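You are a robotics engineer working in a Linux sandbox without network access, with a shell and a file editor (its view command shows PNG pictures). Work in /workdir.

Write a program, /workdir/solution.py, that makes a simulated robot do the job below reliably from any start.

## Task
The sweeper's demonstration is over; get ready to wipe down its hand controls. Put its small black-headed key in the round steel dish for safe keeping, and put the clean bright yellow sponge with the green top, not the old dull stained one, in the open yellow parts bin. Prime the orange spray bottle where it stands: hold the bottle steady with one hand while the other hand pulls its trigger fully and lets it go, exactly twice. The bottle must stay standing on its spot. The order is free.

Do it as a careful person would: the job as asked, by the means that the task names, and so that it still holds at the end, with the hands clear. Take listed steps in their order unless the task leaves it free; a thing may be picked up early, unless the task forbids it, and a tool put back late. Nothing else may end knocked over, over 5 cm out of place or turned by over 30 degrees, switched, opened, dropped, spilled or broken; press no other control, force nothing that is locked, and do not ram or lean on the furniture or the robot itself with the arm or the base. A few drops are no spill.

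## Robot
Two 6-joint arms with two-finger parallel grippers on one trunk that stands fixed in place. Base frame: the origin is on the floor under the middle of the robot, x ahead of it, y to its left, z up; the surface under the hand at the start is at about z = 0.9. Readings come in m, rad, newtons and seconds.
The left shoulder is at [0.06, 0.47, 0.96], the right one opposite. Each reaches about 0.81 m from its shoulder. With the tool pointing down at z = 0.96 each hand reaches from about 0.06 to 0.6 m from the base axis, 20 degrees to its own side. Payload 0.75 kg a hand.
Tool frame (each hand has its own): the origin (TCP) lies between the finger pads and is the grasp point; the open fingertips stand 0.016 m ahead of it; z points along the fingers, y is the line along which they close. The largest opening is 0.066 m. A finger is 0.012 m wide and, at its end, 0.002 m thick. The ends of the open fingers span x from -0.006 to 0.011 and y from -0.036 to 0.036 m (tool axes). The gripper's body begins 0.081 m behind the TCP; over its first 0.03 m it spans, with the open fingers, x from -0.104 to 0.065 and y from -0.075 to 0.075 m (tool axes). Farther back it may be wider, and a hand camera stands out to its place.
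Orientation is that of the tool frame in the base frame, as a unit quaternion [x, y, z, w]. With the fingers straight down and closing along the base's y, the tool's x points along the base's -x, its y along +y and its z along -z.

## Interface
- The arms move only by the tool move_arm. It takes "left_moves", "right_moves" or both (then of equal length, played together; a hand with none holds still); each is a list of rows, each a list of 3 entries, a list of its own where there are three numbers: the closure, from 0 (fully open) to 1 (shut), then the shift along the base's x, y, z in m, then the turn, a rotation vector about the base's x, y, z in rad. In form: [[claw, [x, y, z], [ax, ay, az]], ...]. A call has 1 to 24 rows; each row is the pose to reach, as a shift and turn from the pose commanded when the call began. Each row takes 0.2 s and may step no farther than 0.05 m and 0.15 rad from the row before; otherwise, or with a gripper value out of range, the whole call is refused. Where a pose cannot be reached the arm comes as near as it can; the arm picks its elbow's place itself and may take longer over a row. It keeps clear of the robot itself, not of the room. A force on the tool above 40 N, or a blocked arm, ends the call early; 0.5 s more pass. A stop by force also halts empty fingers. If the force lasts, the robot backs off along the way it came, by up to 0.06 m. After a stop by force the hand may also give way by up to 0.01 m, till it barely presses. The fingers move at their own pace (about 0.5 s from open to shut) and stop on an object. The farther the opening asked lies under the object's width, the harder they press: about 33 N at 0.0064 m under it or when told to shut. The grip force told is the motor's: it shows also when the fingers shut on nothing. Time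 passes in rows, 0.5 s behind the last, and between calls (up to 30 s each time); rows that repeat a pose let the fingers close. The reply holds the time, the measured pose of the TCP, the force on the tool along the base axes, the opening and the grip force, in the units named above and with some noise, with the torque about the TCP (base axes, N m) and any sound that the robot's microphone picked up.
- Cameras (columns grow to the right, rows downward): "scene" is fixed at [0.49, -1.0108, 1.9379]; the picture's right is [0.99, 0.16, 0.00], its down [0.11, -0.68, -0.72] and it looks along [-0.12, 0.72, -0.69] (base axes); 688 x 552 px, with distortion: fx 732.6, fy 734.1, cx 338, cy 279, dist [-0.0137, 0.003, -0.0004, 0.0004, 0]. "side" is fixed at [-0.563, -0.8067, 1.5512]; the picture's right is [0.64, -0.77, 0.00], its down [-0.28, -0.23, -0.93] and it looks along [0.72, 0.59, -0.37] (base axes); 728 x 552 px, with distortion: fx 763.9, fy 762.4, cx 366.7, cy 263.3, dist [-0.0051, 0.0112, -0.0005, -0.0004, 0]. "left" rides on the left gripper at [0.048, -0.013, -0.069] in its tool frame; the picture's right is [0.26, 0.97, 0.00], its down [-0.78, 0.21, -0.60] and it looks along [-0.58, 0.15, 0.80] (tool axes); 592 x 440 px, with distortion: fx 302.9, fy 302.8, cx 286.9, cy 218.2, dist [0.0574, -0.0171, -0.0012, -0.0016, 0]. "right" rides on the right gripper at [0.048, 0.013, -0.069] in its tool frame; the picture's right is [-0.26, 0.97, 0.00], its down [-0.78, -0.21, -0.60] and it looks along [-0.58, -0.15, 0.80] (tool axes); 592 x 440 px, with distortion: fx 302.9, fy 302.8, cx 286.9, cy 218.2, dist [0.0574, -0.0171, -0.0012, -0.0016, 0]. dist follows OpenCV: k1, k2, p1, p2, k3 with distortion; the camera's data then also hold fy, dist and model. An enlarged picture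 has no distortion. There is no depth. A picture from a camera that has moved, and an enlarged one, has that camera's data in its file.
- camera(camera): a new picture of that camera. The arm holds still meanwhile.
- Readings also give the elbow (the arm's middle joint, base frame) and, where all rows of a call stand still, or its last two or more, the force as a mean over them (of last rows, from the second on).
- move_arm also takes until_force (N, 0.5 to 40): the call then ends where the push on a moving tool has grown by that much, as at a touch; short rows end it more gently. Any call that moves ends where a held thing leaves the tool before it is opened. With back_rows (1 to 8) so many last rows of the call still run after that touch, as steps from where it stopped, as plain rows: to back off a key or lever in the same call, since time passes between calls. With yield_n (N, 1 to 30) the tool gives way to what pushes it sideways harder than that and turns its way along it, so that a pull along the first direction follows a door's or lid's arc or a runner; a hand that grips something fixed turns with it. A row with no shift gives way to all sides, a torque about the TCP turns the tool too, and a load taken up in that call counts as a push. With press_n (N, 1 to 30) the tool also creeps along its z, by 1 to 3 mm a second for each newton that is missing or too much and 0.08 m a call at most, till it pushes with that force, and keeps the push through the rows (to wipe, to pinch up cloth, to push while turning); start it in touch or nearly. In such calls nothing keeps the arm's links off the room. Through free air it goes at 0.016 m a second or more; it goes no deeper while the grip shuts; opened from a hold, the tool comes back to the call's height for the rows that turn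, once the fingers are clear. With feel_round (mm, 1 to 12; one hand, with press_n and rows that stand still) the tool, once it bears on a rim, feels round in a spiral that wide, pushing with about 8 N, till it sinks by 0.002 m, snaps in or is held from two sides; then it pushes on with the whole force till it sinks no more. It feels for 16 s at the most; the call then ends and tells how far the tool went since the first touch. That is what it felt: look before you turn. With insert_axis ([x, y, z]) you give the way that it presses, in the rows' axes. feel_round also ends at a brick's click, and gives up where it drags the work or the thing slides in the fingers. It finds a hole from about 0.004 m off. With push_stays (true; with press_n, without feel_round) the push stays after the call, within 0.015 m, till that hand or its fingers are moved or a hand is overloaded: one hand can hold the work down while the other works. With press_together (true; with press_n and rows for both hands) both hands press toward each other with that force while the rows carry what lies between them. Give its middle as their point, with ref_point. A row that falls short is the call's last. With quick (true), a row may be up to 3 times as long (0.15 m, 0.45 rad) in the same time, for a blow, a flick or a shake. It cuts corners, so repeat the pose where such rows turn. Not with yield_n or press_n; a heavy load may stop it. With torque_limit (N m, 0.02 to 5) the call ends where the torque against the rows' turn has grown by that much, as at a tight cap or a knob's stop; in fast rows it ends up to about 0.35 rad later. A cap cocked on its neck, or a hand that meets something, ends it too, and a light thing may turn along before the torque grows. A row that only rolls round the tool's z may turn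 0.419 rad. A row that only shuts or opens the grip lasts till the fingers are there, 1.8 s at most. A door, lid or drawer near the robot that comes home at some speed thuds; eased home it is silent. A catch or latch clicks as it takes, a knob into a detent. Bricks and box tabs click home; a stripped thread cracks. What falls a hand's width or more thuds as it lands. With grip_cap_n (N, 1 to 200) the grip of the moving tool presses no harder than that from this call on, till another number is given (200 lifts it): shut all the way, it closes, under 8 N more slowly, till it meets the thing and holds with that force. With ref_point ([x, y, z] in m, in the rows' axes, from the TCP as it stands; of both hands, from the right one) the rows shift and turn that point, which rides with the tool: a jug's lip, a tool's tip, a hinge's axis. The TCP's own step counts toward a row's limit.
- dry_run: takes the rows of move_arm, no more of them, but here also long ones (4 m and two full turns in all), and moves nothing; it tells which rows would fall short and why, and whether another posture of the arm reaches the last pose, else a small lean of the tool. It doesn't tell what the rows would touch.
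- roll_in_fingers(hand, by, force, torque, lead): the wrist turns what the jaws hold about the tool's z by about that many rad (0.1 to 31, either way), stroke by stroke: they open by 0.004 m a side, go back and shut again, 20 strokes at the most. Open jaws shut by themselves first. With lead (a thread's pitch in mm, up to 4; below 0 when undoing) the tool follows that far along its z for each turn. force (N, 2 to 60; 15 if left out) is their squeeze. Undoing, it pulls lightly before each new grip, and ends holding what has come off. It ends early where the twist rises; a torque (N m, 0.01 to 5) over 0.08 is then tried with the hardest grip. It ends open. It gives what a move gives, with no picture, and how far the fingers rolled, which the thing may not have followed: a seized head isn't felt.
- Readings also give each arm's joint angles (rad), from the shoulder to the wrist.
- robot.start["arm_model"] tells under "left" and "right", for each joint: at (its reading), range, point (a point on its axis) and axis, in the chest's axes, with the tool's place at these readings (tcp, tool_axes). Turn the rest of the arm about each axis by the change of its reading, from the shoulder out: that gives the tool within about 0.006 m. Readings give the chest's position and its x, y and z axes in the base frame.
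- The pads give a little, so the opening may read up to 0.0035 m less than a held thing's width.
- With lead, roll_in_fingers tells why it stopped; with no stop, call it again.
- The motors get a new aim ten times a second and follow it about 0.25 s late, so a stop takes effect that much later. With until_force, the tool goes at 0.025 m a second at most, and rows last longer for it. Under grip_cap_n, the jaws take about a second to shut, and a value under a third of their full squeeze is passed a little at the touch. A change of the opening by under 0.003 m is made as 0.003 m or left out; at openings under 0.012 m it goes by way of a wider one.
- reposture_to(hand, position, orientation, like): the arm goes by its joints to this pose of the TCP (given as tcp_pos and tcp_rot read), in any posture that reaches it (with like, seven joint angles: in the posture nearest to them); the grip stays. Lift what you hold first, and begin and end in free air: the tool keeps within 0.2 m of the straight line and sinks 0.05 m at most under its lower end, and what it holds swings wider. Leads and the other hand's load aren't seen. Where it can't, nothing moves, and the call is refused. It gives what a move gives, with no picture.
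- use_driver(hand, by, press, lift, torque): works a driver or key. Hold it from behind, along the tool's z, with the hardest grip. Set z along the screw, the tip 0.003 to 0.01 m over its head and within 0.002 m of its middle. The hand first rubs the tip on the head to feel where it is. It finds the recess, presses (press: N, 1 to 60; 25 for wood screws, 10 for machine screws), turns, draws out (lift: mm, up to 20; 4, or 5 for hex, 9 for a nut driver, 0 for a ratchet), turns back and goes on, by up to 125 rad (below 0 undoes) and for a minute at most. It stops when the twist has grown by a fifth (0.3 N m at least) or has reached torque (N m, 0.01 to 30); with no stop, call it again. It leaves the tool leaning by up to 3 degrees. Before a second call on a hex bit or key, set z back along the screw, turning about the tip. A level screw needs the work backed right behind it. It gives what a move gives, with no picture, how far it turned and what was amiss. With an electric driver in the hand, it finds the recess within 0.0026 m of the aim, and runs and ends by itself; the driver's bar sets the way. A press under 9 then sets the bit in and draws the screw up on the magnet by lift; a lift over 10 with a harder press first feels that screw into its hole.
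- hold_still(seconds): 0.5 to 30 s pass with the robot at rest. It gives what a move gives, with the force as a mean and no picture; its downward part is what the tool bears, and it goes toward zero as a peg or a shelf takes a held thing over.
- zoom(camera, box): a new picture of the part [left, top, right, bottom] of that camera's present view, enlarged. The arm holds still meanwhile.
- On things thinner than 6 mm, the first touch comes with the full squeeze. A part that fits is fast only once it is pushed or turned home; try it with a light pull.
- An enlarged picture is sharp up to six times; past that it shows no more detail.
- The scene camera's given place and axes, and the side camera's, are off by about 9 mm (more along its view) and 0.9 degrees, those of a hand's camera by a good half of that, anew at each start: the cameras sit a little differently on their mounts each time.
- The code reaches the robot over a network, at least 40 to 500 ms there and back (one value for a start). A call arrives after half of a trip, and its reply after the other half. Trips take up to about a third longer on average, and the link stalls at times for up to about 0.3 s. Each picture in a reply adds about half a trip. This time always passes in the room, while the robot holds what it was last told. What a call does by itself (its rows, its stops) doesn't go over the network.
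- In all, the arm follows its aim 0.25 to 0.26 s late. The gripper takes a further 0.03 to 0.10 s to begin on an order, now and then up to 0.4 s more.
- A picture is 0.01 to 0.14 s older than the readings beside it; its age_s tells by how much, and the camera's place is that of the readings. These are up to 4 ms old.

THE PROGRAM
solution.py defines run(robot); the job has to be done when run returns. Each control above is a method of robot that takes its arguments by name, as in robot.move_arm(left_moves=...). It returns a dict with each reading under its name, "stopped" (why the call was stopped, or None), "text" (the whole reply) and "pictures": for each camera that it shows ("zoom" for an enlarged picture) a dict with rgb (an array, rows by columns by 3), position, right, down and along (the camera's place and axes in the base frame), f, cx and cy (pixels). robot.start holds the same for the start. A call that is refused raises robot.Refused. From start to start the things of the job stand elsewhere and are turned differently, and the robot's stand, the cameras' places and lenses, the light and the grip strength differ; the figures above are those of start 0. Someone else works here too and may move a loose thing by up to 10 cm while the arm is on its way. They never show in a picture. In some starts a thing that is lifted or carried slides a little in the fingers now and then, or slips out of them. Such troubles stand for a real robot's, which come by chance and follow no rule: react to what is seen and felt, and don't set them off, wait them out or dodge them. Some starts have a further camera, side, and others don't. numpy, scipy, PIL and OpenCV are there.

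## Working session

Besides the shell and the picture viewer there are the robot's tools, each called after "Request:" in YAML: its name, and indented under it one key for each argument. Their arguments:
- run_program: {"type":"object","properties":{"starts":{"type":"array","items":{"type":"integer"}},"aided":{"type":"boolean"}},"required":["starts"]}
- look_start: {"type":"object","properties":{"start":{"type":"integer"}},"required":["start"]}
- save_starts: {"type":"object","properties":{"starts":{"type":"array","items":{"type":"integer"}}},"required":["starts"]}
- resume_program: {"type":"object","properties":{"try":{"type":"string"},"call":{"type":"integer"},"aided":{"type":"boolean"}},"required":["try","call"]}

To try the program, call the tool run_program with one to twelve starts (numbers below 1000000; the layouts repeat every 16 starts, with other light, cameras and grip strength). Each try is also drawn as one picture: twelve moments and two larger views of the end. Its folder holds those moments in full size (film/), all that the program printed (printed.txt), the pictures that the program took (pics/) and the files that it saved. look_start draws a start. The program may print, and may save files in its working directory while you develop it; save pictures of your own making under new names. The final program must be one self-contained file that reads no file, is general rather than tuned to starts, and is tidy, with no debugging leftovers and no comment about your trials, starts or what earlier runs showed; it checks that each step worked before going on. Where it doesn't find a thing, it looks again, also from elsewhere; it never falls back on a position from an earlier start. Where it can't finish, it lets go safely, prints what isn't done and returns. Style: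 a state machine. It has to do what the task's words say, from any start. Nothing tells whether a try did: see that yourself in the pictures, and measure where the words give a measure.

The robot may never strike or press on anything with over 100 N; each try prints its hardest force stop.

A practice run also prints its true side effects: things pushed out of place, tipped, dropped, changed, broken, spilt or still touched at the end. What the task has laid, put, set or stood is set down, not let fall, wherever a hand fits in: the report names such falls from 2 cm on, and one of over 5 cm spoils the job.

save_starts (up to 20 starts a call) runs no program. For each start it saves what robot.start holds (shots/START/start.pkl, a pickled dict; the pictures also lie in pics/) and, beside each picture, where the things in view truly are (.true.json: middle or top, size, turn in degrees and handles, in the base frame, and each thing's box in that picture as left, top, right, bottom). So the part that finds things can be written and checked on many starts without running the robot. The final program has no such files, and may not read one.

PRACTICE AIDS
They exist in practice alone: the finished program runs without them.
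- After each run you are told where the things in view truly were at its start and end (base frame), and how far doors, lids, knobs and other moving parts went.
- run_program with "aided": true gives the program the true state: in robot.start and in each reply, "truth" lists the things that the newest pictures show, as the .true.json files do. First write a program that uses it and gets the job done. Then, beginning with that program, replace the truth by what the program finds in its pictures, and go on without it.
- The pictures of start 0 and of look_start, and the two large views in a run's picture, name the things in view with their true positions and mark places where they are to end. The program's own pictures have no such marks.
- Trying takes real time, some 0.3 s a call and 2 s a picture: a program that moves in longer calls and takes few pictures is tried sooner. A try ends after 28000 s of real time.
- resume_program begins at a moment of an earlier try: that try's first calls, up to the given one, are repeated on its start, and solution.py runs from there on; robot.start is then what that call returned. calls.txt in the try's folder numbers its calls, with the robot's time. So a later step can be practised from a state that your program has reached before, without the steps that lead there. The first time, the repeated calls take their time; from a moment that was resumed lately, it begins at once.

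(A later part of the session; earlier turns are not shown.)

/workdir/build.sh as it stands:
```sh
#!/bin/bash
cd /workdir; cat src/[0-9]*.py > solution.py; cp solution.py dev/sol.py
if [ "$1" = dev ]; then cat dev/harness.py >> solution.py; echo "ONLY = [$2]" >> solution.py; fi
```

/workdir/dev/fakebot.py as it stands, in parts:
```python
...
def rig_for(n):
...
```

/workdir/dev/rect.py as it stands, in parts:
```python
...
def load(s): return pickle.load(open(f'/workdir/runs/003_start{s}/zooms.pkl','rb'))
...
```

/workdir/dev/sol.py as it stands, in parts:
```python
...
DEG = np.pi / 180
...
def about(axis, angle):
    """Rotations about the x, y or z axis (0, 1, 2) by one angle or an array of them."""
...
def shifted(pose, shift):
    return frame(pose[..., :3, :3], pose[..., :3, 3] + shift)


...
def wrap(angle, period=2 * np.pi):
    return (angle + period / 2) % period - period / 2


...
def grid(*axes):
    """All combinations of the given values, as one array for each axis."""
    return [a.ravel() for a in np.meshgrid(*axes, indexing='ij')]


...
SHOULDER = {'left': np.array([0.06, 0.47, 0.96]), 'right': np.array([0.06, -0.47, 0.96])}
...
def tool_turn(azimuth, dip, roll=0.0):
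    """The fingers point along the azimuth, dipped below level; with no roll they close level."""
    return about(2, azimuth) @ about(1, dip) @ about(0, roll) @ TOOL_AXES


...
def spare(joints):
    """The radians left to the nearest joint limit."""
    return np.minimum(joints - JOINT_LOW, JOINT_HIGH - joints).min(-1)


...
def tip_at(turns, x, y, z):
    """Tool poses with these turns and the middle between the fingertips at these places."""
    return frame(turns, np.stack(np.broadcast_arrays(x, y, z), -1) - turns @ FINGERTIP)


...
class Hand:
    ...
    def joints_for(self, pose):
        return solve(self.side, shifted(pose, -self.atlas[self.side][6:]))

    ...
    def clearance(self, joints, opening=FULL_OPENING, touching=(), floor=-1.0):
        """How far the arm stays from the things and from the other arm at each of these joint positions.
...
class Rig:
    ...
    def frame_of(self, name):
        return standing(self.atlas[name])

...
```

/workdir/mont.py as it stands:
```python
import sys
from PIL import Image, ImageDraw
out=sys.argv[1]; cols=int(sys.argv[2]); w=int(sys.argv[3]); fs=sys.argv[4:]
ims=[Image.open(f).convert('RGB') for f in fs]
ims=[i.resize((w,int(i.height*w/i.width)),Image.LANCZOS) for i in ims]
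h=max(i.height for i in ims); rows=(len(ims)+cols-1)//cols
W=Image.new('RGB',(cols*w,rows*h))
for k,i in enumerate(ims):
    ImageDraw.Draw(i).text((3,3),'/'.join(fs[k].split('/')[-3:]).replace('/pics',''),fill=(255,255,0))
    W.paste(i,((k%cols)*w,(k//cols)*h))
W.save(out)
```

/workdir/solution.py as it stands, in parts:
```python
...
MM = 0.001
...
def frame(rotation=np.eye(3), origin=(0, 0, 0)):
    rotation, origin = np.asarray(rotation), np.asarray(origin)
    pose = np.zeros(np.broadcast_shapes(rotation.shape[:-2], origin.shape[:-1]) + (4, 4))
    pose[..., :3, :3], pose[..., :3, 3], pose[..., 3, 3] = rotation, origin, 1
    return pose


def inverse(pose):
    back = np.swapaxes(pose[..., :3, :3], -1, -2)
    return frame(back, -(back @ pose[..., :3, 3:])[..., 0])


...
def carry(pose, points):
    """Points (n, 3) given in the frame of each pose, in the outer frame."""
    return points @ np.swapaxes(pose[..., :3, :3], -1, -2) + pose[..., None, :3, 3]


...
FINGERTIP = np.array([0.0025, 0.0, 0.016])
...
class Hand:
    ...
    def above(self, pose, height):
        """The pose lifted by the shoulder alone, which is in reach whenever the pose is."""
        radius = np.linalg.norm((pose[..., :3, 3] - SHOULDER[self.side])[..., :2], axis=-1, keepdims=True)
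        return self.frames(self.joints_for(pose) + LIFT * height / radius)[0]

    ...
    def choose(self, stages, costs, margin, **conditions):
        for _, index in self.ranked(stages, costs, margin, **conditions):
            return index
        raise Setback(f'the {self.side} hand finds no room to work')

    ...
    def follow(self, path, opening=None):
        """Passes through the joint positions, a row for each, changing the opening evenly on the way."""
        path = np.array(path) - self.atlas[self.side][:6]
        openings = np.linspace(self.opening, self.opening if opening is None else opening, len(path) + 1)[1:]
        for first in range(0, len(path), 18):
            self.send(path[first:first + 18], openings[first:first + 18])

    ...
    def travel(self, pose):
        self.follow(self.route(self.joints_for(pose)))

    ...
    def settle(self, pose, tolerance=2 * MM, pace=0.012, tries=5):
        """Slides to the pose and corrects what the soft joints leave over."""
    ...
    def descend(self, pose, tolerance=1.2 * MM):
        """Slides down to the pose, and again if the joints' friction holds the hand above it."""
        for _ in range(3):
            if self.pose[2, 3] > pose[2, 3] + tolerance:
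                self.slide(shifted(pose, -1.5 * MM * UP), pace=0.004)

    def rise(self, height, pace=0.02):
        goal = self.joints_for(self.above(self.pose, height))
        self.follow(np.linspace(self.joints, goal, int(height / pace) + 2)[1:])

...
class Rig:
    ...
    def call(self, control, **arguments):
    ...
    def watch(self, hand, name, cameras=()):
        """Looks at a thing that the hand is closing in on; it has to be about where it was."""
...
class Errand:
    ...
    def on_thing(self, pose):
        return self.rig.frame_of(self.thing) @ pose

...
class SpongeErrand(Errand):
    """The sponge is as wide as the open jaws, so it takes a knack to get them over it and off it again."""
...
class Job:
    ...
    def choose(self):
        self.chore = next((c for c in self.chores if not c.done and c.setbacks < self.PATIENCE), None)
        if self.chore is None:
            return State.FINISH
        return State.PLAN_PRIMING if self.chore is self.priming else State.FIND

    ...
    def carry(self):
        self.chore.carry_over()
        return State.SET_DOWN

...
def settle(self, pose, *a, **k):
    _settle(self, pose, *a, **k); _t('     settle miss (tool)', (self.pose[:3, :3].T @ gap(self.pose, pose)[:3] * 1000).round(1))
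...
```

View /workdir/pics/m.png

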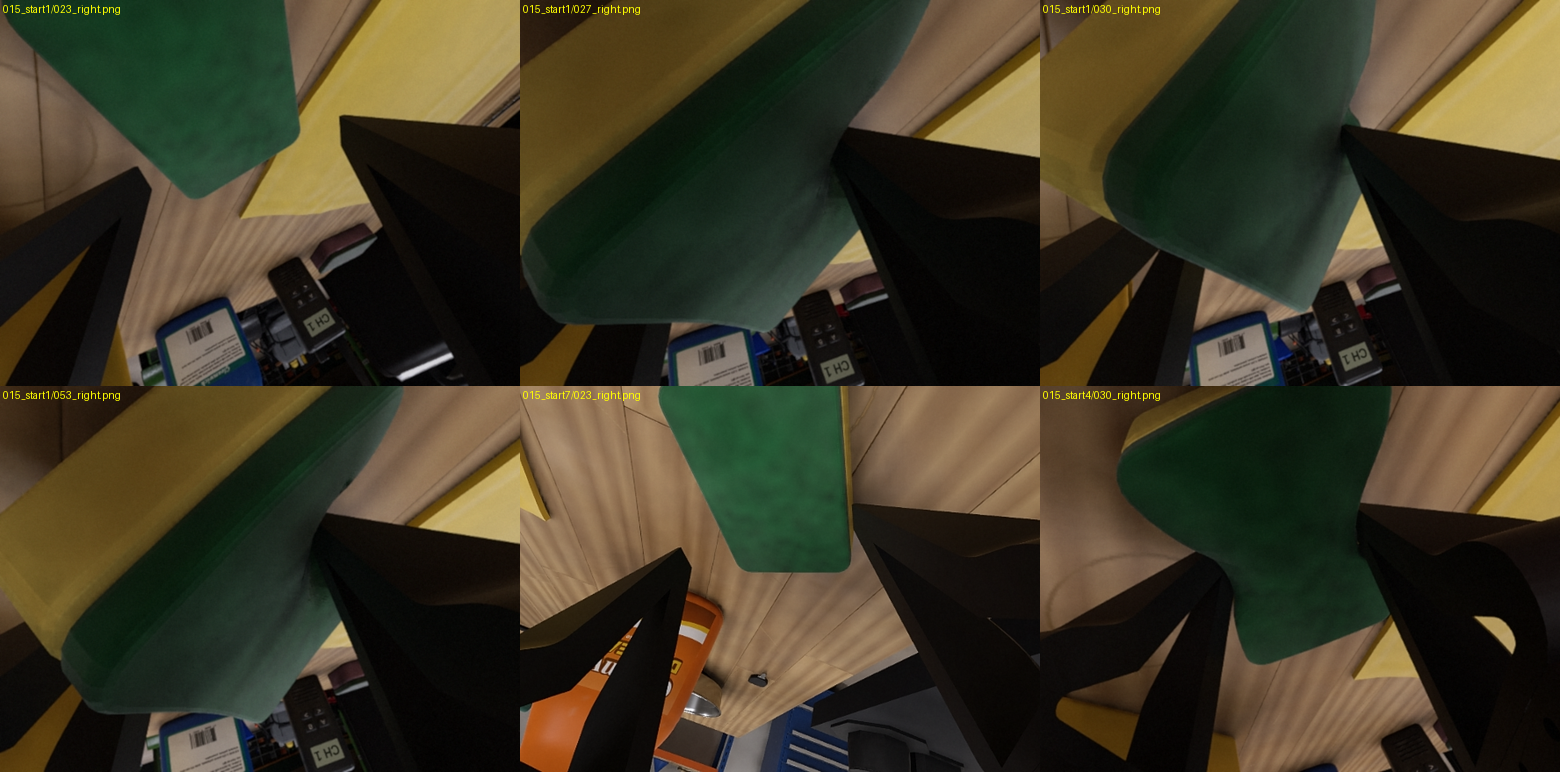

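```bash
cd /workdir/dev && cat fakebot.py; cat > tlean.py <<'E'
from fakebot import *
for n in range(16):
    rig,T=rig_for(n); h=rig.hands['right']; s=rig.atlas['sponge']; d=s[:2]-SHOULDER['right'][:2]
    rel=wrap(s[2]-np.arctan2(d[1],d[0]),np.pi)/DEG
    out=[]
    for lean in (0,4,8,12,16,20):
        flip,side,pitch=grid((0,np.pi),(-1,1),np.arange(-48,49,8)*DEG)
        turns=about(2,flip)@about(0,side*lean*DEG)@tool_turn(0,np.pi/2+pitch)
        q=h.joints_for(rig.frame_of('sponge')@tip_at(turns,0,0,0.008*np.ones(len(flip))))
        c=h.clearance(q,touching=['sponge']); ok=(c>0.008)&(spare(np.where(np.arange(6)==2,1.5,q))>0.02)
        k=np.argmax(np.where(ok,np.minimum(q[:,2],1.1)-0.002*abs(pitch)/DEG,-9)); out.append('%.2f@%.0f'%(q[k,2],pitch[k]/DEG) if ok.any() else '-')
    b=rig.atlas['bottle'][:2]-s[:2]; 
    print(n,'r %.3f rel %.0f'%(np.linalg.norm(d),rel),out,'bottle',b.round(2),'bin',(rig.atlas['bin'][:2]-s[:2]).round(2),'%.0f'%(wrap(rig.atlas['bin'][2],np.pi)/DEG),s[:2].round(2))
E
python3 tlean.py
```

```text
"""kinematic stand-in: follows rows exactly, no pictures"""
from sol import *
import pickle
from tvis import truth,SHP
class Fake:
    Refused=KeyError
    def __init__(s,n):
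        s.start=pickle.load(open(f'/workdir/shots/{n}/start.pkl','rb'))
def rig_for(n):
    rig=Rig(Fake(n)); T=truth(n)
    for k,sp in T.items():
        name='other bottle' if k=='blue' else k
        rig.shapes[name]=SHP[k]; rig.atlas.put(name,sp,(.002,.002,.01))
    for h in rig.hands.values():
        def follow(path,openings=None,h=h,**o): h.reading=np.array(path[-1]); h.rows=len(path)
        h.follow=follow
    return rig,T
if __name__=='__main__':
    import time
    for n in range(16):
        t=time.time(); rig,T=rig_for(n); h=rig.hands['right']; s=T['sponge']; d=s[:2]-SHOULDER['right'][:2]
        q=rig.vantage(h,np.append(s[:2],0.92),0.22); h.travel(q)
        print(n,'reach %.3f'%np.linalg.norm(d),'long axis vs radial %.0f'%(wrap(s[2]-np.arctan2(d[1],d[0]),np.pi)/DEG),q.round(2),h.rows,'%.1fs'%(time.time()-t))
0 r 0.459 rel -63 ['1.47@0', '1.54@0', '1.61@0', '1.67@0', '1.74@0', '1.80@0'] bottle [0.23 0.11] bin [ 0.05 -0.25] 64 [ 0.35 -0.11]
1 r 0.596 rel -87 ['0.20@8', '0.44@16', '0.69@8', '0.85@0', '0.99@0', '1.12@8'] bottle [-0.1   0.19] bin [-0.1  -0.22] 87 [ 0.52 -0.08]
2 r 0.492 rel 83 ['1.28@0', '1.37@0', '1.45@0', '1.53@0', '1.61@0', '1.68@0'] bottle [0.09 0.17] bin [ 0.01 -0.23] -20 [ 0.4  -0.12]
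3 r 0.608 rel -64 ['0.84@-40', '0.89@32', '1.00@32', '1.09@32', '1.13@24', '1.15@16'] bottle [-0.04  0.2 ] bin [-0.08 -0.23] -70 [ 0.59 -0.17]
4 r 0.606 rel -84 ['0.20@0', '0.20@0', '0.55@-8', '0.76@-8', '0.92@-8', '1.03@0'] bottle [-0.05  0.12] bin [-0.1  -0.23] 50 [ 0.59 -0.18]
5 r 0.493 rel -85 ['1.28@0', '1.37@0', '1.45@0', '1.53@0', '1.61@0', '1.69@0'] bottle [0.07 0.26] bin [ 0.08 -0.21] -83 [ 0.47 -0.2 ]
6 r 0.503 rel -68 ['1.22@0', '1.31@0', '1.39@0', '1.47@0', '1.54@0', '1.62@0'] bottle [0.04 0.17] bin [ 0.07 -0.22] 5 [ 0.44 -0.14]
7 r 0.569 rel 82 ['0.77@-32', '0.89@-24', '1.00@-16', '1.10@-8', '1.18@0', '1.28@0'] bottle [0.06 0.18] bin [ 0.02 -0.25] -89 [ 0.49 -0.1 ]
8 r 0.528 rel 23 ['1.22@-8', '1.10@0', '1.11@0', '1.15@0', '1.19@0', '1.22@0'] bottle [0.07 0.18] bin [ 0.05 -0.23] 53 [ 0.49 -0.16]
9 r 0.594 rel -81 ['-', '0.59@-16', '0.81@-24', '0.93@-16', '1.06@-16', '1.12@0'] bottle [-0.14  0.11] bin [-0.09 -0.21] -20 [ 0.5  -0.07]
10 r 0.604 rel 29 ['0.82@-16', '1.11@-24', '1.17@-24', '1.22@-24', '1.26@-24', '1.14@-16'] bottle [-0.01  0.21] bin [-0.05 -0.18] -3 [ 0.49 -0.05]
11 r 0.652 rel 37 ['-', '-', '-', '0.20@16', '0.20@16', '0.20@-8'] bottle [-0.03  0.19] bin [ 0.  -0.2] 78 [ 0.55 -0.04]
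12 r 0.630 rel -46 ['1.02@-40', '0.99@32', '1.07@32', '1.14@32', '1.09@24', '1.17@24'] bottle [0.03 0.13] bin [-0.09 -0.24] -68 [ 0.59 -0.12]
13 r 0.579 rel 63 ['1.12@-40', '1.13@-32', '1.15@-24', '1.16@-16', '1.16@-8', '1.16@0'] bottle [0.15 0.  ] bin [-0.04 -0.34] -90 [ 0.44 -0.03]
14 r 0.635 rel 11 ['1.13@-32', '1.15@-32', '1.17@-32', '1.18@-32', '1.20@-32', '1.22@-32'] bottle [-0.04  0.2 ] bin [-0.07 -0.27] 83 [ 0.6  -0.14]
15 r 0.543 rel -31 ['1.11@-8', '1.16@-8', '1.18@-16', '1.12@-16', '1.10@16', '1.20@-24'] bottle [0.1  0.13] bin [-0.   -0.22] 80 [ 0.42 -0.07]
```

```bash
cd /workdir && ls shots/11/pics shots/11; python3 mont.py pics/m.png 2 760 shots/11/pics/000_scene.png shots/11/pics/000_right.png
```

```text
shots/11:
pics
start.pkl

shots/11/pics:
000_left.json
000_left.png
000_left.true.json
000_right.json
000_right.png
000_right.true.json
000_scene.json
000_scene.png
000_scene.true.json
000_side.json
000_side.png
000_side.true.json
```

View /workdir/pics/m.png

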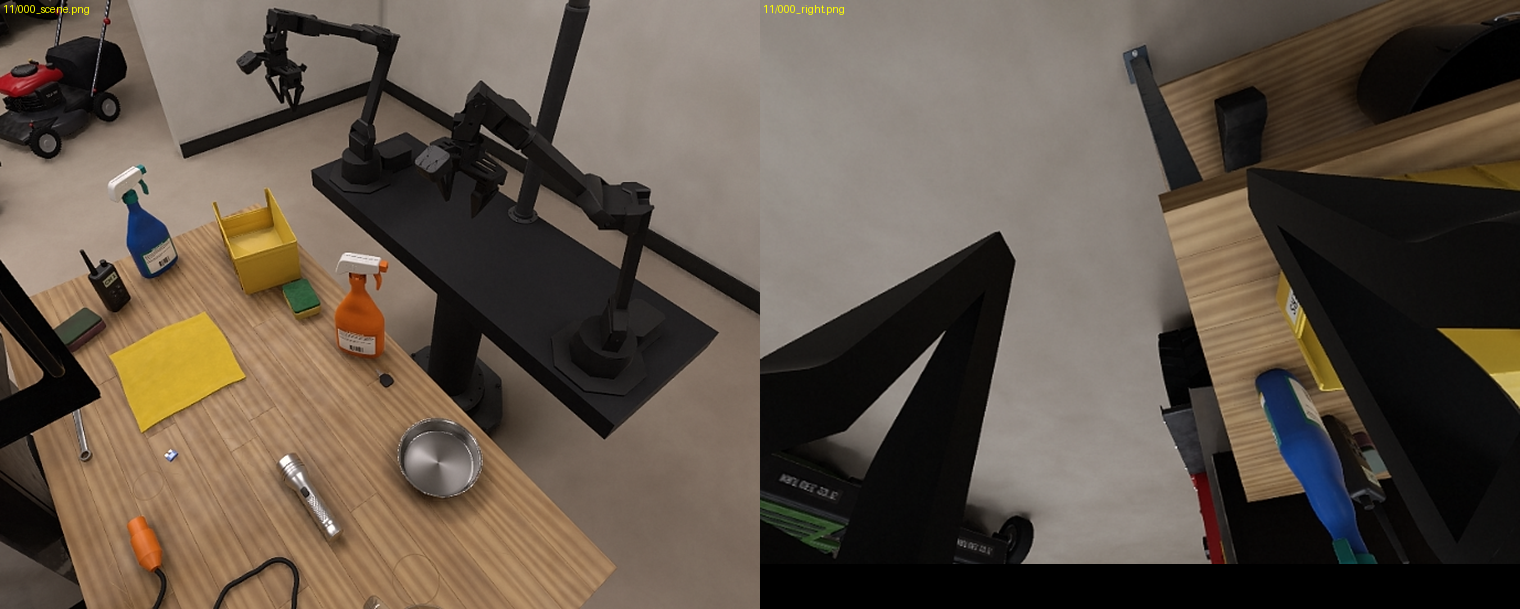

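```bash
cd /workdir
cat > dev/exp_scoop.py <<'E'

def _show(self, tag):
    r = self.rig.call('camera', camera=self.hand.side); h = self.hand
    t = [t for t in r.get('truth', []) if t['name'] == 'sponge']
    low = min(carry(h.pose, np.array([FINGERTIP + [0, s * h.width / 2, 0] for s in (1, -1)])), key=lambda p: p[2])
    low = (inverse(self.frame0) @ np.append(low, 1))[:3] * 1000
    if t:
        c = (inverse(self.frame0) @ np.append(t[0]['centre'], 1))[:3] * 1000
        print(tag, 'w %.0f g %.1f' % (h.width * 1000, h.squeeze), 'low tip', low.round(), 'centre', c.round(), 'top+%.0f' % (1000 * (t[0]['top_z'] - t[0]['centre'][2])), 'in tool', ((inverse(h.pose) @ np.append(t[0]['centre'], 1))[:3] * 1000).round())
def _pick(self):
    hand = self.hand
    flip, roll, dip = grid((0, np.pi), (-np.pi / 2, np.pi / 2), np.array([DIP]) * DEG)
    def at(y, z, w):
        turns = tool_turn(np.pi / 2, dip, roll)
        return frame(about(2, flip)) @ tip_at(turns, 0, y * MM + w * MM / 2 * np.sin(dip), z * MM + w * MM / 2 * np.cos(dip))
    ways = np.array([at(-45, 12, 66), at(-38, -1, 66)] + [at(*s) for s in STEPS])
    poses = self.on_thing(ways)
    way = ways[:, hand.choose([hand.above(poses[0], 0.04), poses[0], poses[1]], 0 * dip, 0.012, touching=['sponge'])]
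    hand.travel(hand.above(self.on_thing(way[0]), 0.03))
    self.rig.watch(hand, 'sponge')
    hand.settle(self.on_thing(way[0]))
    self.rig.watch(hand, 'sponge')
    self.frame0 = self.rig.frame_of('sponge')
    hand.descend(self.on_thing(way[1]), 1.5 * MM); _show(self, 'down')
    for pose, s in zip(way[2:], STEPS):
        with suppress(Setback): hand.follow(np.linspace(hand.joints, hand.joints_for(self.on_thing(pose)), 6)[1:], s[2] * MM)
        _show(self, str(s))
    with suppress(Setback): hand.rise(0.05, 0.01)
    _show(self, 'up')
    with suppress(Setback): hand.rise(0.05, 0.01)
    _show(self, 'up')
    raise SystemExit
SpongeErrand.pick = _pick
_run = run
def run(robot):
    with suppress(SystemExit): _run(robot)
E
./build.sh dev 1; cat dev/exp_scoop.py >> solution.py; echo "DIP=50; STEPS=[(-35,-1,46),(-27,-1,37),(-21,5,30),(-17,10,22)]" >> solution.py
```

```text
(no output)
```

Request:
run_program:
  starts: [1,9]
  aided: true

```text
start 1: the program ran to its end; ended at 32 s after 22 calls; force stops 0; side effects: none; picture: runs/016_start1/film.png
truly, at the start (base frame, m): sweeper key middle [0.37, 0.199, 0.903], turned -180.0 degrees; steel parts dish middle [0.463, 0.348, 0.921], turned -165.0 degrees; sponge middle [0.515, -0.085, 0.916]; parts bin middle [0.413, -0.301, 0.962], turned -3.0 degrees; degreaser spray middle [0.408, 0.11, 1.035], turned -16.0 degrees; degreaser spray trigger middle [0.372, 0.12, 1.125], turned to -0.0 degrees (shut 0.0, open 20.0); glass cleaner spray trigger middle [0.586, -0.433, 1.125], turned to -0.0 degrees (shut 0.0, open 20.0); glass cleaner spray middle [0.62, -0.42, 1.035], turned 20.0 degrees; measuring jug middle [0.64, 0.62, 0.972], turned -80.0 degrees; torch middle [0.63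, 0.33, 0.922], turned -90.0 degrees
truly, at the end (base frame, m): sweeper key middle [0.37, 0.199, 0.903], turned -180.0 degrees; steel parts dish middle [0.463, 0.348, 0.921], turned -165.0 degrees; sponge middle [0.515, -0.085, 0.916]; parts bin middle [0.413, -0.301, 0.962], turned -3.0 degrees; degreaser spray middle [0.408, 0.11, 1.035], turned -16.0 degrees; degreaser spray trigger middle [0.372, 0.12, 1.125], turned to -0.0 degrees (shut 0.0, open 20.0); microfibre cloth middle [0.708, -0.092, 0.903], its own corners [[0.826, 0.022, 0.903], [0.602, 0.027, 0.904], [0.595, -0.199, 0.903], [0.819, -0.204, 0.904]], 100% lying open; glass cleaner spray middle [0.62, -0.42, 1.035], turned 20.0 degrees; glass cleaner spray trigger middle [0.586, -0.433, 1.125], turned to -0.0 degrees (shut 0.0, open 20.0); two-way radio middle [0.75, -0.35, 0.992], turned -150.0 degrees; measuring jug middle [0.64, 0.62, 0.972], turned -80.0 degrees; spare blue fuse middle [0.797, 0.099, 0.902], turned -160.0 degrees; torch middle [0.63, 0.33, 0.922], turned -90.0 degrees; old stained sponge middle [0.85, -0.31, 0.916]
truly, parts that move: degreaser spray trigger turns from 0 (shut) to 20 (open) degrees: -0 at the start, -0 to -0 on the way, -0 at the end; glass cleaner spray trigger turns from 0 (shut) to 20 (open) degrees: -0 at the start, -0 to -0 on the way, -0 at the end
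PICK: the right hand finds no room to work
PICK: the right hand finds no room to work
NOT DONE: the clean sponge is in the yellow bin.
max force 25 heard []

start 9: the program ran to its end; ended at 28 s after 22 calls; force stops 0; side effects: none; picture: runs/016_start9/film.png
truly, at the start (base frame, m): sweeper key middle [0.37, 0.199, 0.903], turned -180.0 degrees; steel parts dish middle [0.413, 0.364, 0.921], turned -42.0 degrees; sponge middle [0.499, -0.07, 0.916]; parts bin middle [0.406, -0.284, 0.962], turned 70.0 degrees; degreaser spray middle [0.365, 0.039, 1.035], turned 153.0 degrees; degreaser spray trigger middle [0.398, 0.022, 1.125], turned to -0.0 degrees (shut 0.0, open 20.0); glass cleaner spray trigger middle [0.586, -0.433, 1.125], turned to -0.0 degrees (shut 0.0, open 20.0); glass cleaner spray middle [0.62, -0.42, 1.035], turned 20.0 degrees
truly, at the end (base frame, m): sweeper key middle [0.37, 0.199, 0.903], turned -180.0 degrees; steel parts dish middle [0.413, 0.364, 0.921], turned -42.0 degrees; sponge middle [0.499, -0.07, 0.916]; parts bin middle [0.406, -0.284, 0.962], turned 70.0 degrees; degreaser spray middle [0.365, 0.039, 1.035], turned 153.0 degrees; degreaser spray trigger middle [0.398, 0.022, 1.125], turned to -0.0 degrees (shut 0.0, open 20.0); microfibre cloth middle [0.708, -0.092, 0.903], its own corners [[0.826, 0.022, 0.903], [0.602, 0.027, 0.904], [0.595, -0.199, 0.903], [0.819, -0.204, 0.904]], 100% lying open; glass cleaner spray trigger middle [0.586, -0.433, 1.125], turned to -0.0 degrees (shut 0.0, open 20.0); glass cleaner spray middle [0.62, -0.42, 1.035], turned 20.0 degrees; two-way radio middle [0.75, -0.35, 0.992], turned -150.0 degrees; spare blue fuse middle [0.797, 0.099, 0.902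], turned -160.0 degrees
truly, parts that move: degreaser spray trigger turns from 0 (shut) to 20 (open) degrees: -0 at the start, -0 to -0 on the way, -0 at the end; glass cleaner spray trigger turns from 0 (shut) to 20 (open) degrees: -0 at the start, -0 to -0 on the way, -0 at the end
PICK: the right hand finds no room to work
PICK: the right hand finds no room to work
NOT DONE: the clean sponge is in the yellow bin.
max force 22 heard []
```

```bash
cd /workdir/dev && cat > tscoop.py <<'E'
from fakebot import *
import sol
sol.CLUTTER_HEIGHT=0.005
for n in range(16):
    rig,T=rig_for(n); h=rig.hands['right']; s=rig.atlas['sponge']; d=s[:2]-SHOULDER['right'][:2]
    rel=wrap(s[2]-np.arctan2(d[1],d[0]),np.pi)/DEG
    out=[]
    for face,half in ((0,33),(np.pi/2,48)):
      for dip in (45,55,65):
        flip,roll,skew,along=grid((0,np.pi),(-np.pi/2,np.pi/2),np.array([-20,-10,0,10,20])*DEG,np.array([-.015,0,.015]))
        turns=about(1,skew)@tool_turn(np.pi/2,dip*DEG,roll)
        w=.033; P=frame(about(2,flip+face))@shifted(tip_at(turns,along,-(half+5)*MM,0*along),turns[:,:,1]*np.sign(turns[:,2,1:2])*w)
        q=h.joints_for(rig.frame_of('sponge')@P)
        c=h.clearance(q,touching=['sponge']); ok=(c>0.004)&(spare(q)>0.02)
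        k=np.argmax(np.where(ok,np.minimum(q[:,2],1.0)+20*np.minimum(c,.025)-0.005*abs(skew)/DEG,-9)); out.append('e%.2f c%.0f s%.0f'%(q[k,2],c[k]*1000,skew[k]/DEG) if ok.any() else '-')
      out.append('|')
    print(n,'r %.3f rel %.0f'%(np.linalg.norm(d),rel),*out,sep='  ')
E
python3 tscoop.py
```

```text
0  r 0.459 rel -63  -  e2.14 c28 s-10  e1.92 c29 s0  |  e1.70 c32 s0  e1.66 c49 s0  e1.60 c50 s0  |
1  r 0.596 rel -87  e1.70 c5 s-20  e1.51 c16 s-20  e1.29 c30 s-20  |  e1.04 c23 s20  e1.01 c38 s20  e1.07 c50 s20  |
2  r 0.492 rel 83  e2.07 c27 s-10  e1.95 c36 s0  e1.79 c41 s0  |  e1.08 c32 s0  e1.05 c39 s0  e1.12 c36 s0  |
3  r 0.608 rel -64  -  e1.58 c9 s-20  e1.39 c20 s-20  |  e1.18 c27 s10  e1.20 c35 s10  e1.02 c42 s10  |
4  r 0.606 rel -84  e1.67 c21 s-20  e1.47 c29 s-10  e1.24 c22 s-10  |  -  e0.64 c13 s-20  e0.62 c30 s-20  |
5  r 0.493 rel -85  e2.14 c23 s-20  e1.97 c29 s0  e1.81 c29 s0  |  e1.14 c32 s0  e1.16 c49 s0  e1.18 c50 s0  |
6  r 0.503 rel -68  e2.05 c20 s0  e1.91 c30 s0  e1.75 c40 s0  |  e1.42 c28 s0  e1.46 c38 s0  e1.42 c34 s0  |
7  r 0.569 rel 82  e1.79 c32 s0  e1.61 c43 s0  e1.41 c50 s0  |  e0.97 c21 s20  e1.07 c38 s20  e1.08 c50 s20  |
8  r 0.528 rel 23  e1.28 c32 s0  e1.23 c31 s0  e1.26 c38 s0  |  e2.00 c32 s0  e1.86 c48 s0  e1.70 c50 s0  |
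9  r 0.594 rel -81  e1.74 c13 s-20  e1.52 c23 s0  e1.30 c30 s0  |  e0.62 c18 s-20  e0.83 c24 s-20  e0.97 c32 s-20  |
10  r 0.604 rel 29  e1.11 c32 s0  e1.01 c40 s0  e1.05 c32 s10  |  -  -  -  |
11  r 0.652 rel 37  e1.04 c27 s10  e0.95 c23 s10  e0.95 c5 s20  |  -  -  -  |
12  r 0.630 rel -46  e1.06 c10 s0  e0.86 c20 s0  e0.91 c13 s-10  |  e1.09 c32 s0  e1.03 c42 s0  e1.07 c33 s10  |
13  r 0.579 rel 63  e1.60 c32 s0  e1.44 c49 s0  e1.24 c50 s0  |  e1.26 c24 s0  e1.40 c44 s-10  e1.33 c43 s-10  |
14  r 0.635 rel 11  e0.99 c21 s20  e1.03 c36 s20  e1.00 c50 s20  |  e1.57 c26 s0  e1.38 c41 s0  e1.13 c50 s0  |
15  r 0.543 rel -31  -  e0.83 c36 s20  e1.03 c50 s20  |  e1.78 c26 s0  e1.64 c25 s0  e1.49 c25 s0  |
```

```bash
cd /workdir && ./build.sh dev 1; cat dev/exp_scoop.py >> solution.py; echo "CLUTTER_HEIGHT=0.005; DIP=55; STEPS=[(-35,-1,52),(-27,-1,43),(-21,4,34),(-16,10,24)]" >> solution.py
```

```text
(no output)
```

Request:
run_program:
  starts: [5,7]
  aided: true

```text
start 5: the program ran to its end; ended at 41 s after 34 calls; force stops 0; side effects: sponge is still touched; picture: runs/017_start5/film.png
truly, at the start (base frame, m): sweeper key middle [0.47, 0.149, 0.903], turned -180.0 degrees; steel parts dish middle [0.556, 0.337, 0.921], turned 154.0 degrees; sponge middle [0.474, -0.203, 0.916]; parts bin middle [0.556, -0.416, 0.962], turned -173.0 degrees; degreaser spray middle [0.547, 0.051, 1.035], turned 120.0 degrees; degreaser spray trigger middle [0.565, 0.019, 1.125], turned to -0.0 degrees (shut 0.0, open 20.0); glass cleaner spray trigger middle [0.686, -0.483, 1.125], turned to -0.0 degrees (shut 0.0, open 20.0)
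truly, at the end (base frame, m): sweeper key middle [0.47, 0.149, 0.903], turned -180.0 degrees; steel parts dish middle [0.556, 0.337, 0.921], turned 154.0 degrees; sponge middle [0.474, -0.201, 1.051]; parts bin middle [0.556, -0.416, 0.962], turned -173.0 degrees; degreaser spray middle [0.547, 0.051, 1.035], turned 120.0 degrees; degreaser spray trigger middle [0.565, 0.019, 1.125], turned to -0.0 degrees (shut 0.0, open 20.0); glass cleaner spray trigger middle [0.686, -0.483, 1.125], turned to -0.0 degrees (shut 0.0, open 20.0); glass cleaner spray middle [0.72, -0.47, 1.035], turned 20.0 degrees; microfibre cloth middle [0.808, -0.142, 0.903], its own corners [[0.926, -0.028, 0.903], [0.702, -0.023, 0.904], [0.695, -0.249, 0.903], [0.919, -0.254, 0.904]], 100% lying open; two-way radio middle [0.85, -0.4, 0.992], turned -150.0 degrees
truly, parts that move: degreaser spray trigger turns from 0 (shut) to 20 (open) degrees: -0 at the start, -0 to -0 on the way, -0 at the end; glass cleaner spray trigger turns from 0 (shut) to 20 (open) degrees: -0 at the start, -0 to -0 on the way, -0 at the end
down w 66 g 0.0 low tip [-1. 37. -0.] centre [ 2. -2. 16.] top+16 in tool [-1. -8. 25.]
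(-35, -1, 52) w 50 g 0.1 low tip [-1. 32.  1.] centre [ 2. -2. 16.] top+16 in tool [ -1. -11.  23.]
(-27, -1, 43) w 41 g 1.3 low tip [ 0. 25.  0.] centre [ 2. -2. 16.] top+16 in tool [  1. -10.  18.]
(-21, 4, 34) w 33 g 3.2 low tip [ 1. 20.  2.] centre [ 3. -2. 16.] top+17 in tool [  1. -10.  17.]
(-16, 10, 24) w 24 g 5.8 low tip [-1. 11. 23.] centre [ 2. -9. 30.] top+20 in tool [-0. -9. 23.]
up w 24 g 5.3 low tip [-1. 10. 81.] centre [ 3. -9. 90.] top+17 in tool [-1. -8. 22.]
up w 24 g 5.0 low tip [  1.  16. 138.] centre [  3.  -3. 150.] top+22 in tool [  0. -10.  22.]
max force 24 heard []

start 7: the program ran to its end; ended at 32 s after 34 calls; force stops 0; side effects: sponge is still touched; picture: runs/017_start7/film.png
truly, at the start (base frame, m): sweeper key middle [0.42, 0.199, 0.903], turned -180.0 degrees; steel parts dish middle [0.521, 0.302, 0.921], turned 3.0 degrees; sponge middle [0.491, -0.098, 0.916]; parts bin middle [0.512, -0.345, 0.962], turned 1.0 degrees; degreaser spray middle [0.544, 0.083, 1.035], turned 13.0 degrees; degreaser spray trigger middle [0.508, 0.075, 1.125], turned to -0.0 degrees (shut 0.0, open 20.0); glass cleaner spray trigger middle [0.636, -0.433, 1.125], turned to -0.0 degrees (shut 0.0, open 20.0); glass cleaner spray middle [0.67, -0.42, 1.035], turned 20.0 degrees
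truly, at the end (base frame, m): sweeper key middle [0.42, 0.199, 0.903], turned -180.0 degrees; steel parts dish middle [0.521, 0.302, 0.921], turned 3.0 degrees; sponge middle [0.495, -0.096, 1.043]; parts bin middle [0.512, -0.345, 0.962], turned 1.0 degrees; degreaser spray middle [0.544, 0.083, 1.035], turned 13.0 degrees; degreaser spray trigger middle [0.508, 0.075, 1.125], turned to -0.0 degrees (shut 0.0, open 20.0); microfibre cloth middle [0.758, -0.092, 0.903], its own corners [[0.876, 0.022, 0.903], [0.652, 0.027, 0.904], [0.645, -0.199, 0.903], [0.869, -0.204, 0.904]], 100% lying open; glass cleaner spray trigger middle [0.636, -0.433, 1.125], turned to -0.0 degrees (shut 0.0, open 20.0); glass cleaner spray middle [0.67, -0.42, 1.035], turned 20.0 degrees; two-way radio middle [0.8, -0.35, 0.992], turned -150.0 degrees
truly, parts that move: degreaser spray trigger turns from 0 (shut) to 20 (open) degrees: -0 at the start, -0 to -0 on the way, -0 at the end; glass cleaner spray trigger turns from 0 (shut) to 20 (open) degrees: -0 at the start, -0 to -0 on the way, -0 at the end
down w 66 g 0.1 low tip [-0. 37. -1.] centre [ 2.  0. 16.] top+16 in tool [-0. -7. 24.]
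(-35, -1, 52) w 51 g 0.1 low tip [ 1. 34.  0.] centre [ 3.  1. 16.] top+16 in tool [  1. -10.  22.]
(-27, -1, 43) w 43 g 1.4 low tip [ 1. 27.  0.] centre [ 2.  0. 16.] top+16 in tool [ 1. -9. 18.]
(-21, 4, 34) w 33 g 3.7 low tip [-0. 20.  1.] centre [ 2.  0. 16.] top+16 in tool [-0. -9. 15.]
(-16, 10, 24) w 25 g 5.6 low tip [ 2. 14. 19.] centre [ 4. -6. 28.] top+19 in tool [ 0. -9. 21.]
up w 25 g 4.7 low tip [ 2. 12. 75.] centre [ 4. -8. 86.] top+18 in tool [ 0. -9. 21.]
up w 25 g 4.6 low tip [  2.  15. 132.] centre [  2.  -4. 143.] top+20 in tool [ 2. -8. 22.]
max force 23 heard []
```

```bash
cd /workdir && P=runs/017_start7/pics; ls $P | grep right.png | tail -7 | tr '\n' ' '; python3 mont.py pics/m.png 3 520 $(ls $P/*right.png | tail -7 | sed -n '1p;3p;4p;5p;6p') runs/017_start7/film/11*; python3 - <<'E'
import pickle
log=pickle.load(open('/workdir/runs/017_start7/log.pkl','rb'))
print([t for t in log[-3][2]['truth'] if t['name']=='sponge'])
E
tail -18 runs/017_start7/trace.txt | cut -c1-150
```

```text
025_right.png 027_right.png 030_right.png 032_right.png 034_right.png 037_right.png 039_right.png [{'name': 'sponge', 'centre': [0.497, -0.092, 0.986], 'corners': [[0.497, -0.147, 0.997], [0.547, -0.112, 0.972], [0.498, -0.038, 0.976], [0.447, -0.073, 0.974]], 'top_z': 1.004}]
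     sponge 0.96 0.98 1030 [-0.0 -0.3 -0.1|-0.0 -0.2 -0.3] at 0.493 -0.100 123 
     dish 0.69 0.71 123 [-0.1 3.8 0.8|0.1 -0.1 -0.5] at 0.524 0.306 0 
  #19 r 4 rows tcp [ 0.472 -0.106  0.935] w 65.9 g 0 F 17 q [ 0.76  0.35  1.65 -0.19  0.52 -1.22]  
  #20 r 1 rows tcp [ 0.472 -0.106  0.934] w 65.9 g 0 F 21 q [ 0.76  0.36  1.64 -0.2   0.52 -1.2 ]  
  #21 r 1 rows tcp [ 0.473 -0.106  0.934] w 65.5 g 0 F 18 q [ 0.76  0.36  1.65 -0.19  0.52 -1.21]  
  #22 camera right ([0.491, -0.098, 0.916], None, None)
  #23 r 5 rows tcp [ 0.47  -0.106  0.931] w 51.1 g 0 F 18 q [ 0.76  0.35  1.67 -0.19  0.5  -1.21]  
  #24 camera right ([0.49, -0.098, 0.916], None, None)
  #25 r 5 rows tcp [ 0.473 -0.104  0.928] w 43.3 g 1 F 23 q [ 0.76  0.37  1.65 -0.19  0.51 -1.2 ]  
  #26 camera right ([0.491, -0.098, 0.916], None, None)
  #27 r 5 rows tcp [ 0.475 -0.104  0.925] w 33.3 g 4 F 7 q [ 0.76  0.38  1.63 -0.2   0.52 -1.2 ]  stopped in row 5 (right hand): the held thing left t
  #28 camera right ([0.491, -0.098, 0.916], None, None)
  #29 r 5 rows tcp [ 0.477 -0.101  0.942] w 25.3 g 6 F 10 q [ 0.76  0.36  1.61 -0.18  0.53 -1.22]  
  #30 camera right ([0.496, -0.093, 0.928], None, None)
  #31 r 6 rows tcp [ 0.477 -0.1    0.999] w 25.3 g 5 F 8 q [ 0.75  0.26  1.61 -0.16  0.54 -1.24]  
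  #32 camera right ([0.497, -0.092, 0.986], None, None)
  #33 r 6 rows tcp [ 0.473 -0.105  1.054] w 25.3 g 5 F 8 q [ 0.75  0.17  1.6  -0.16  0.54 -1.24]  
  #34 camera right ([0.495, -0.096, 1.043], None, None)
```

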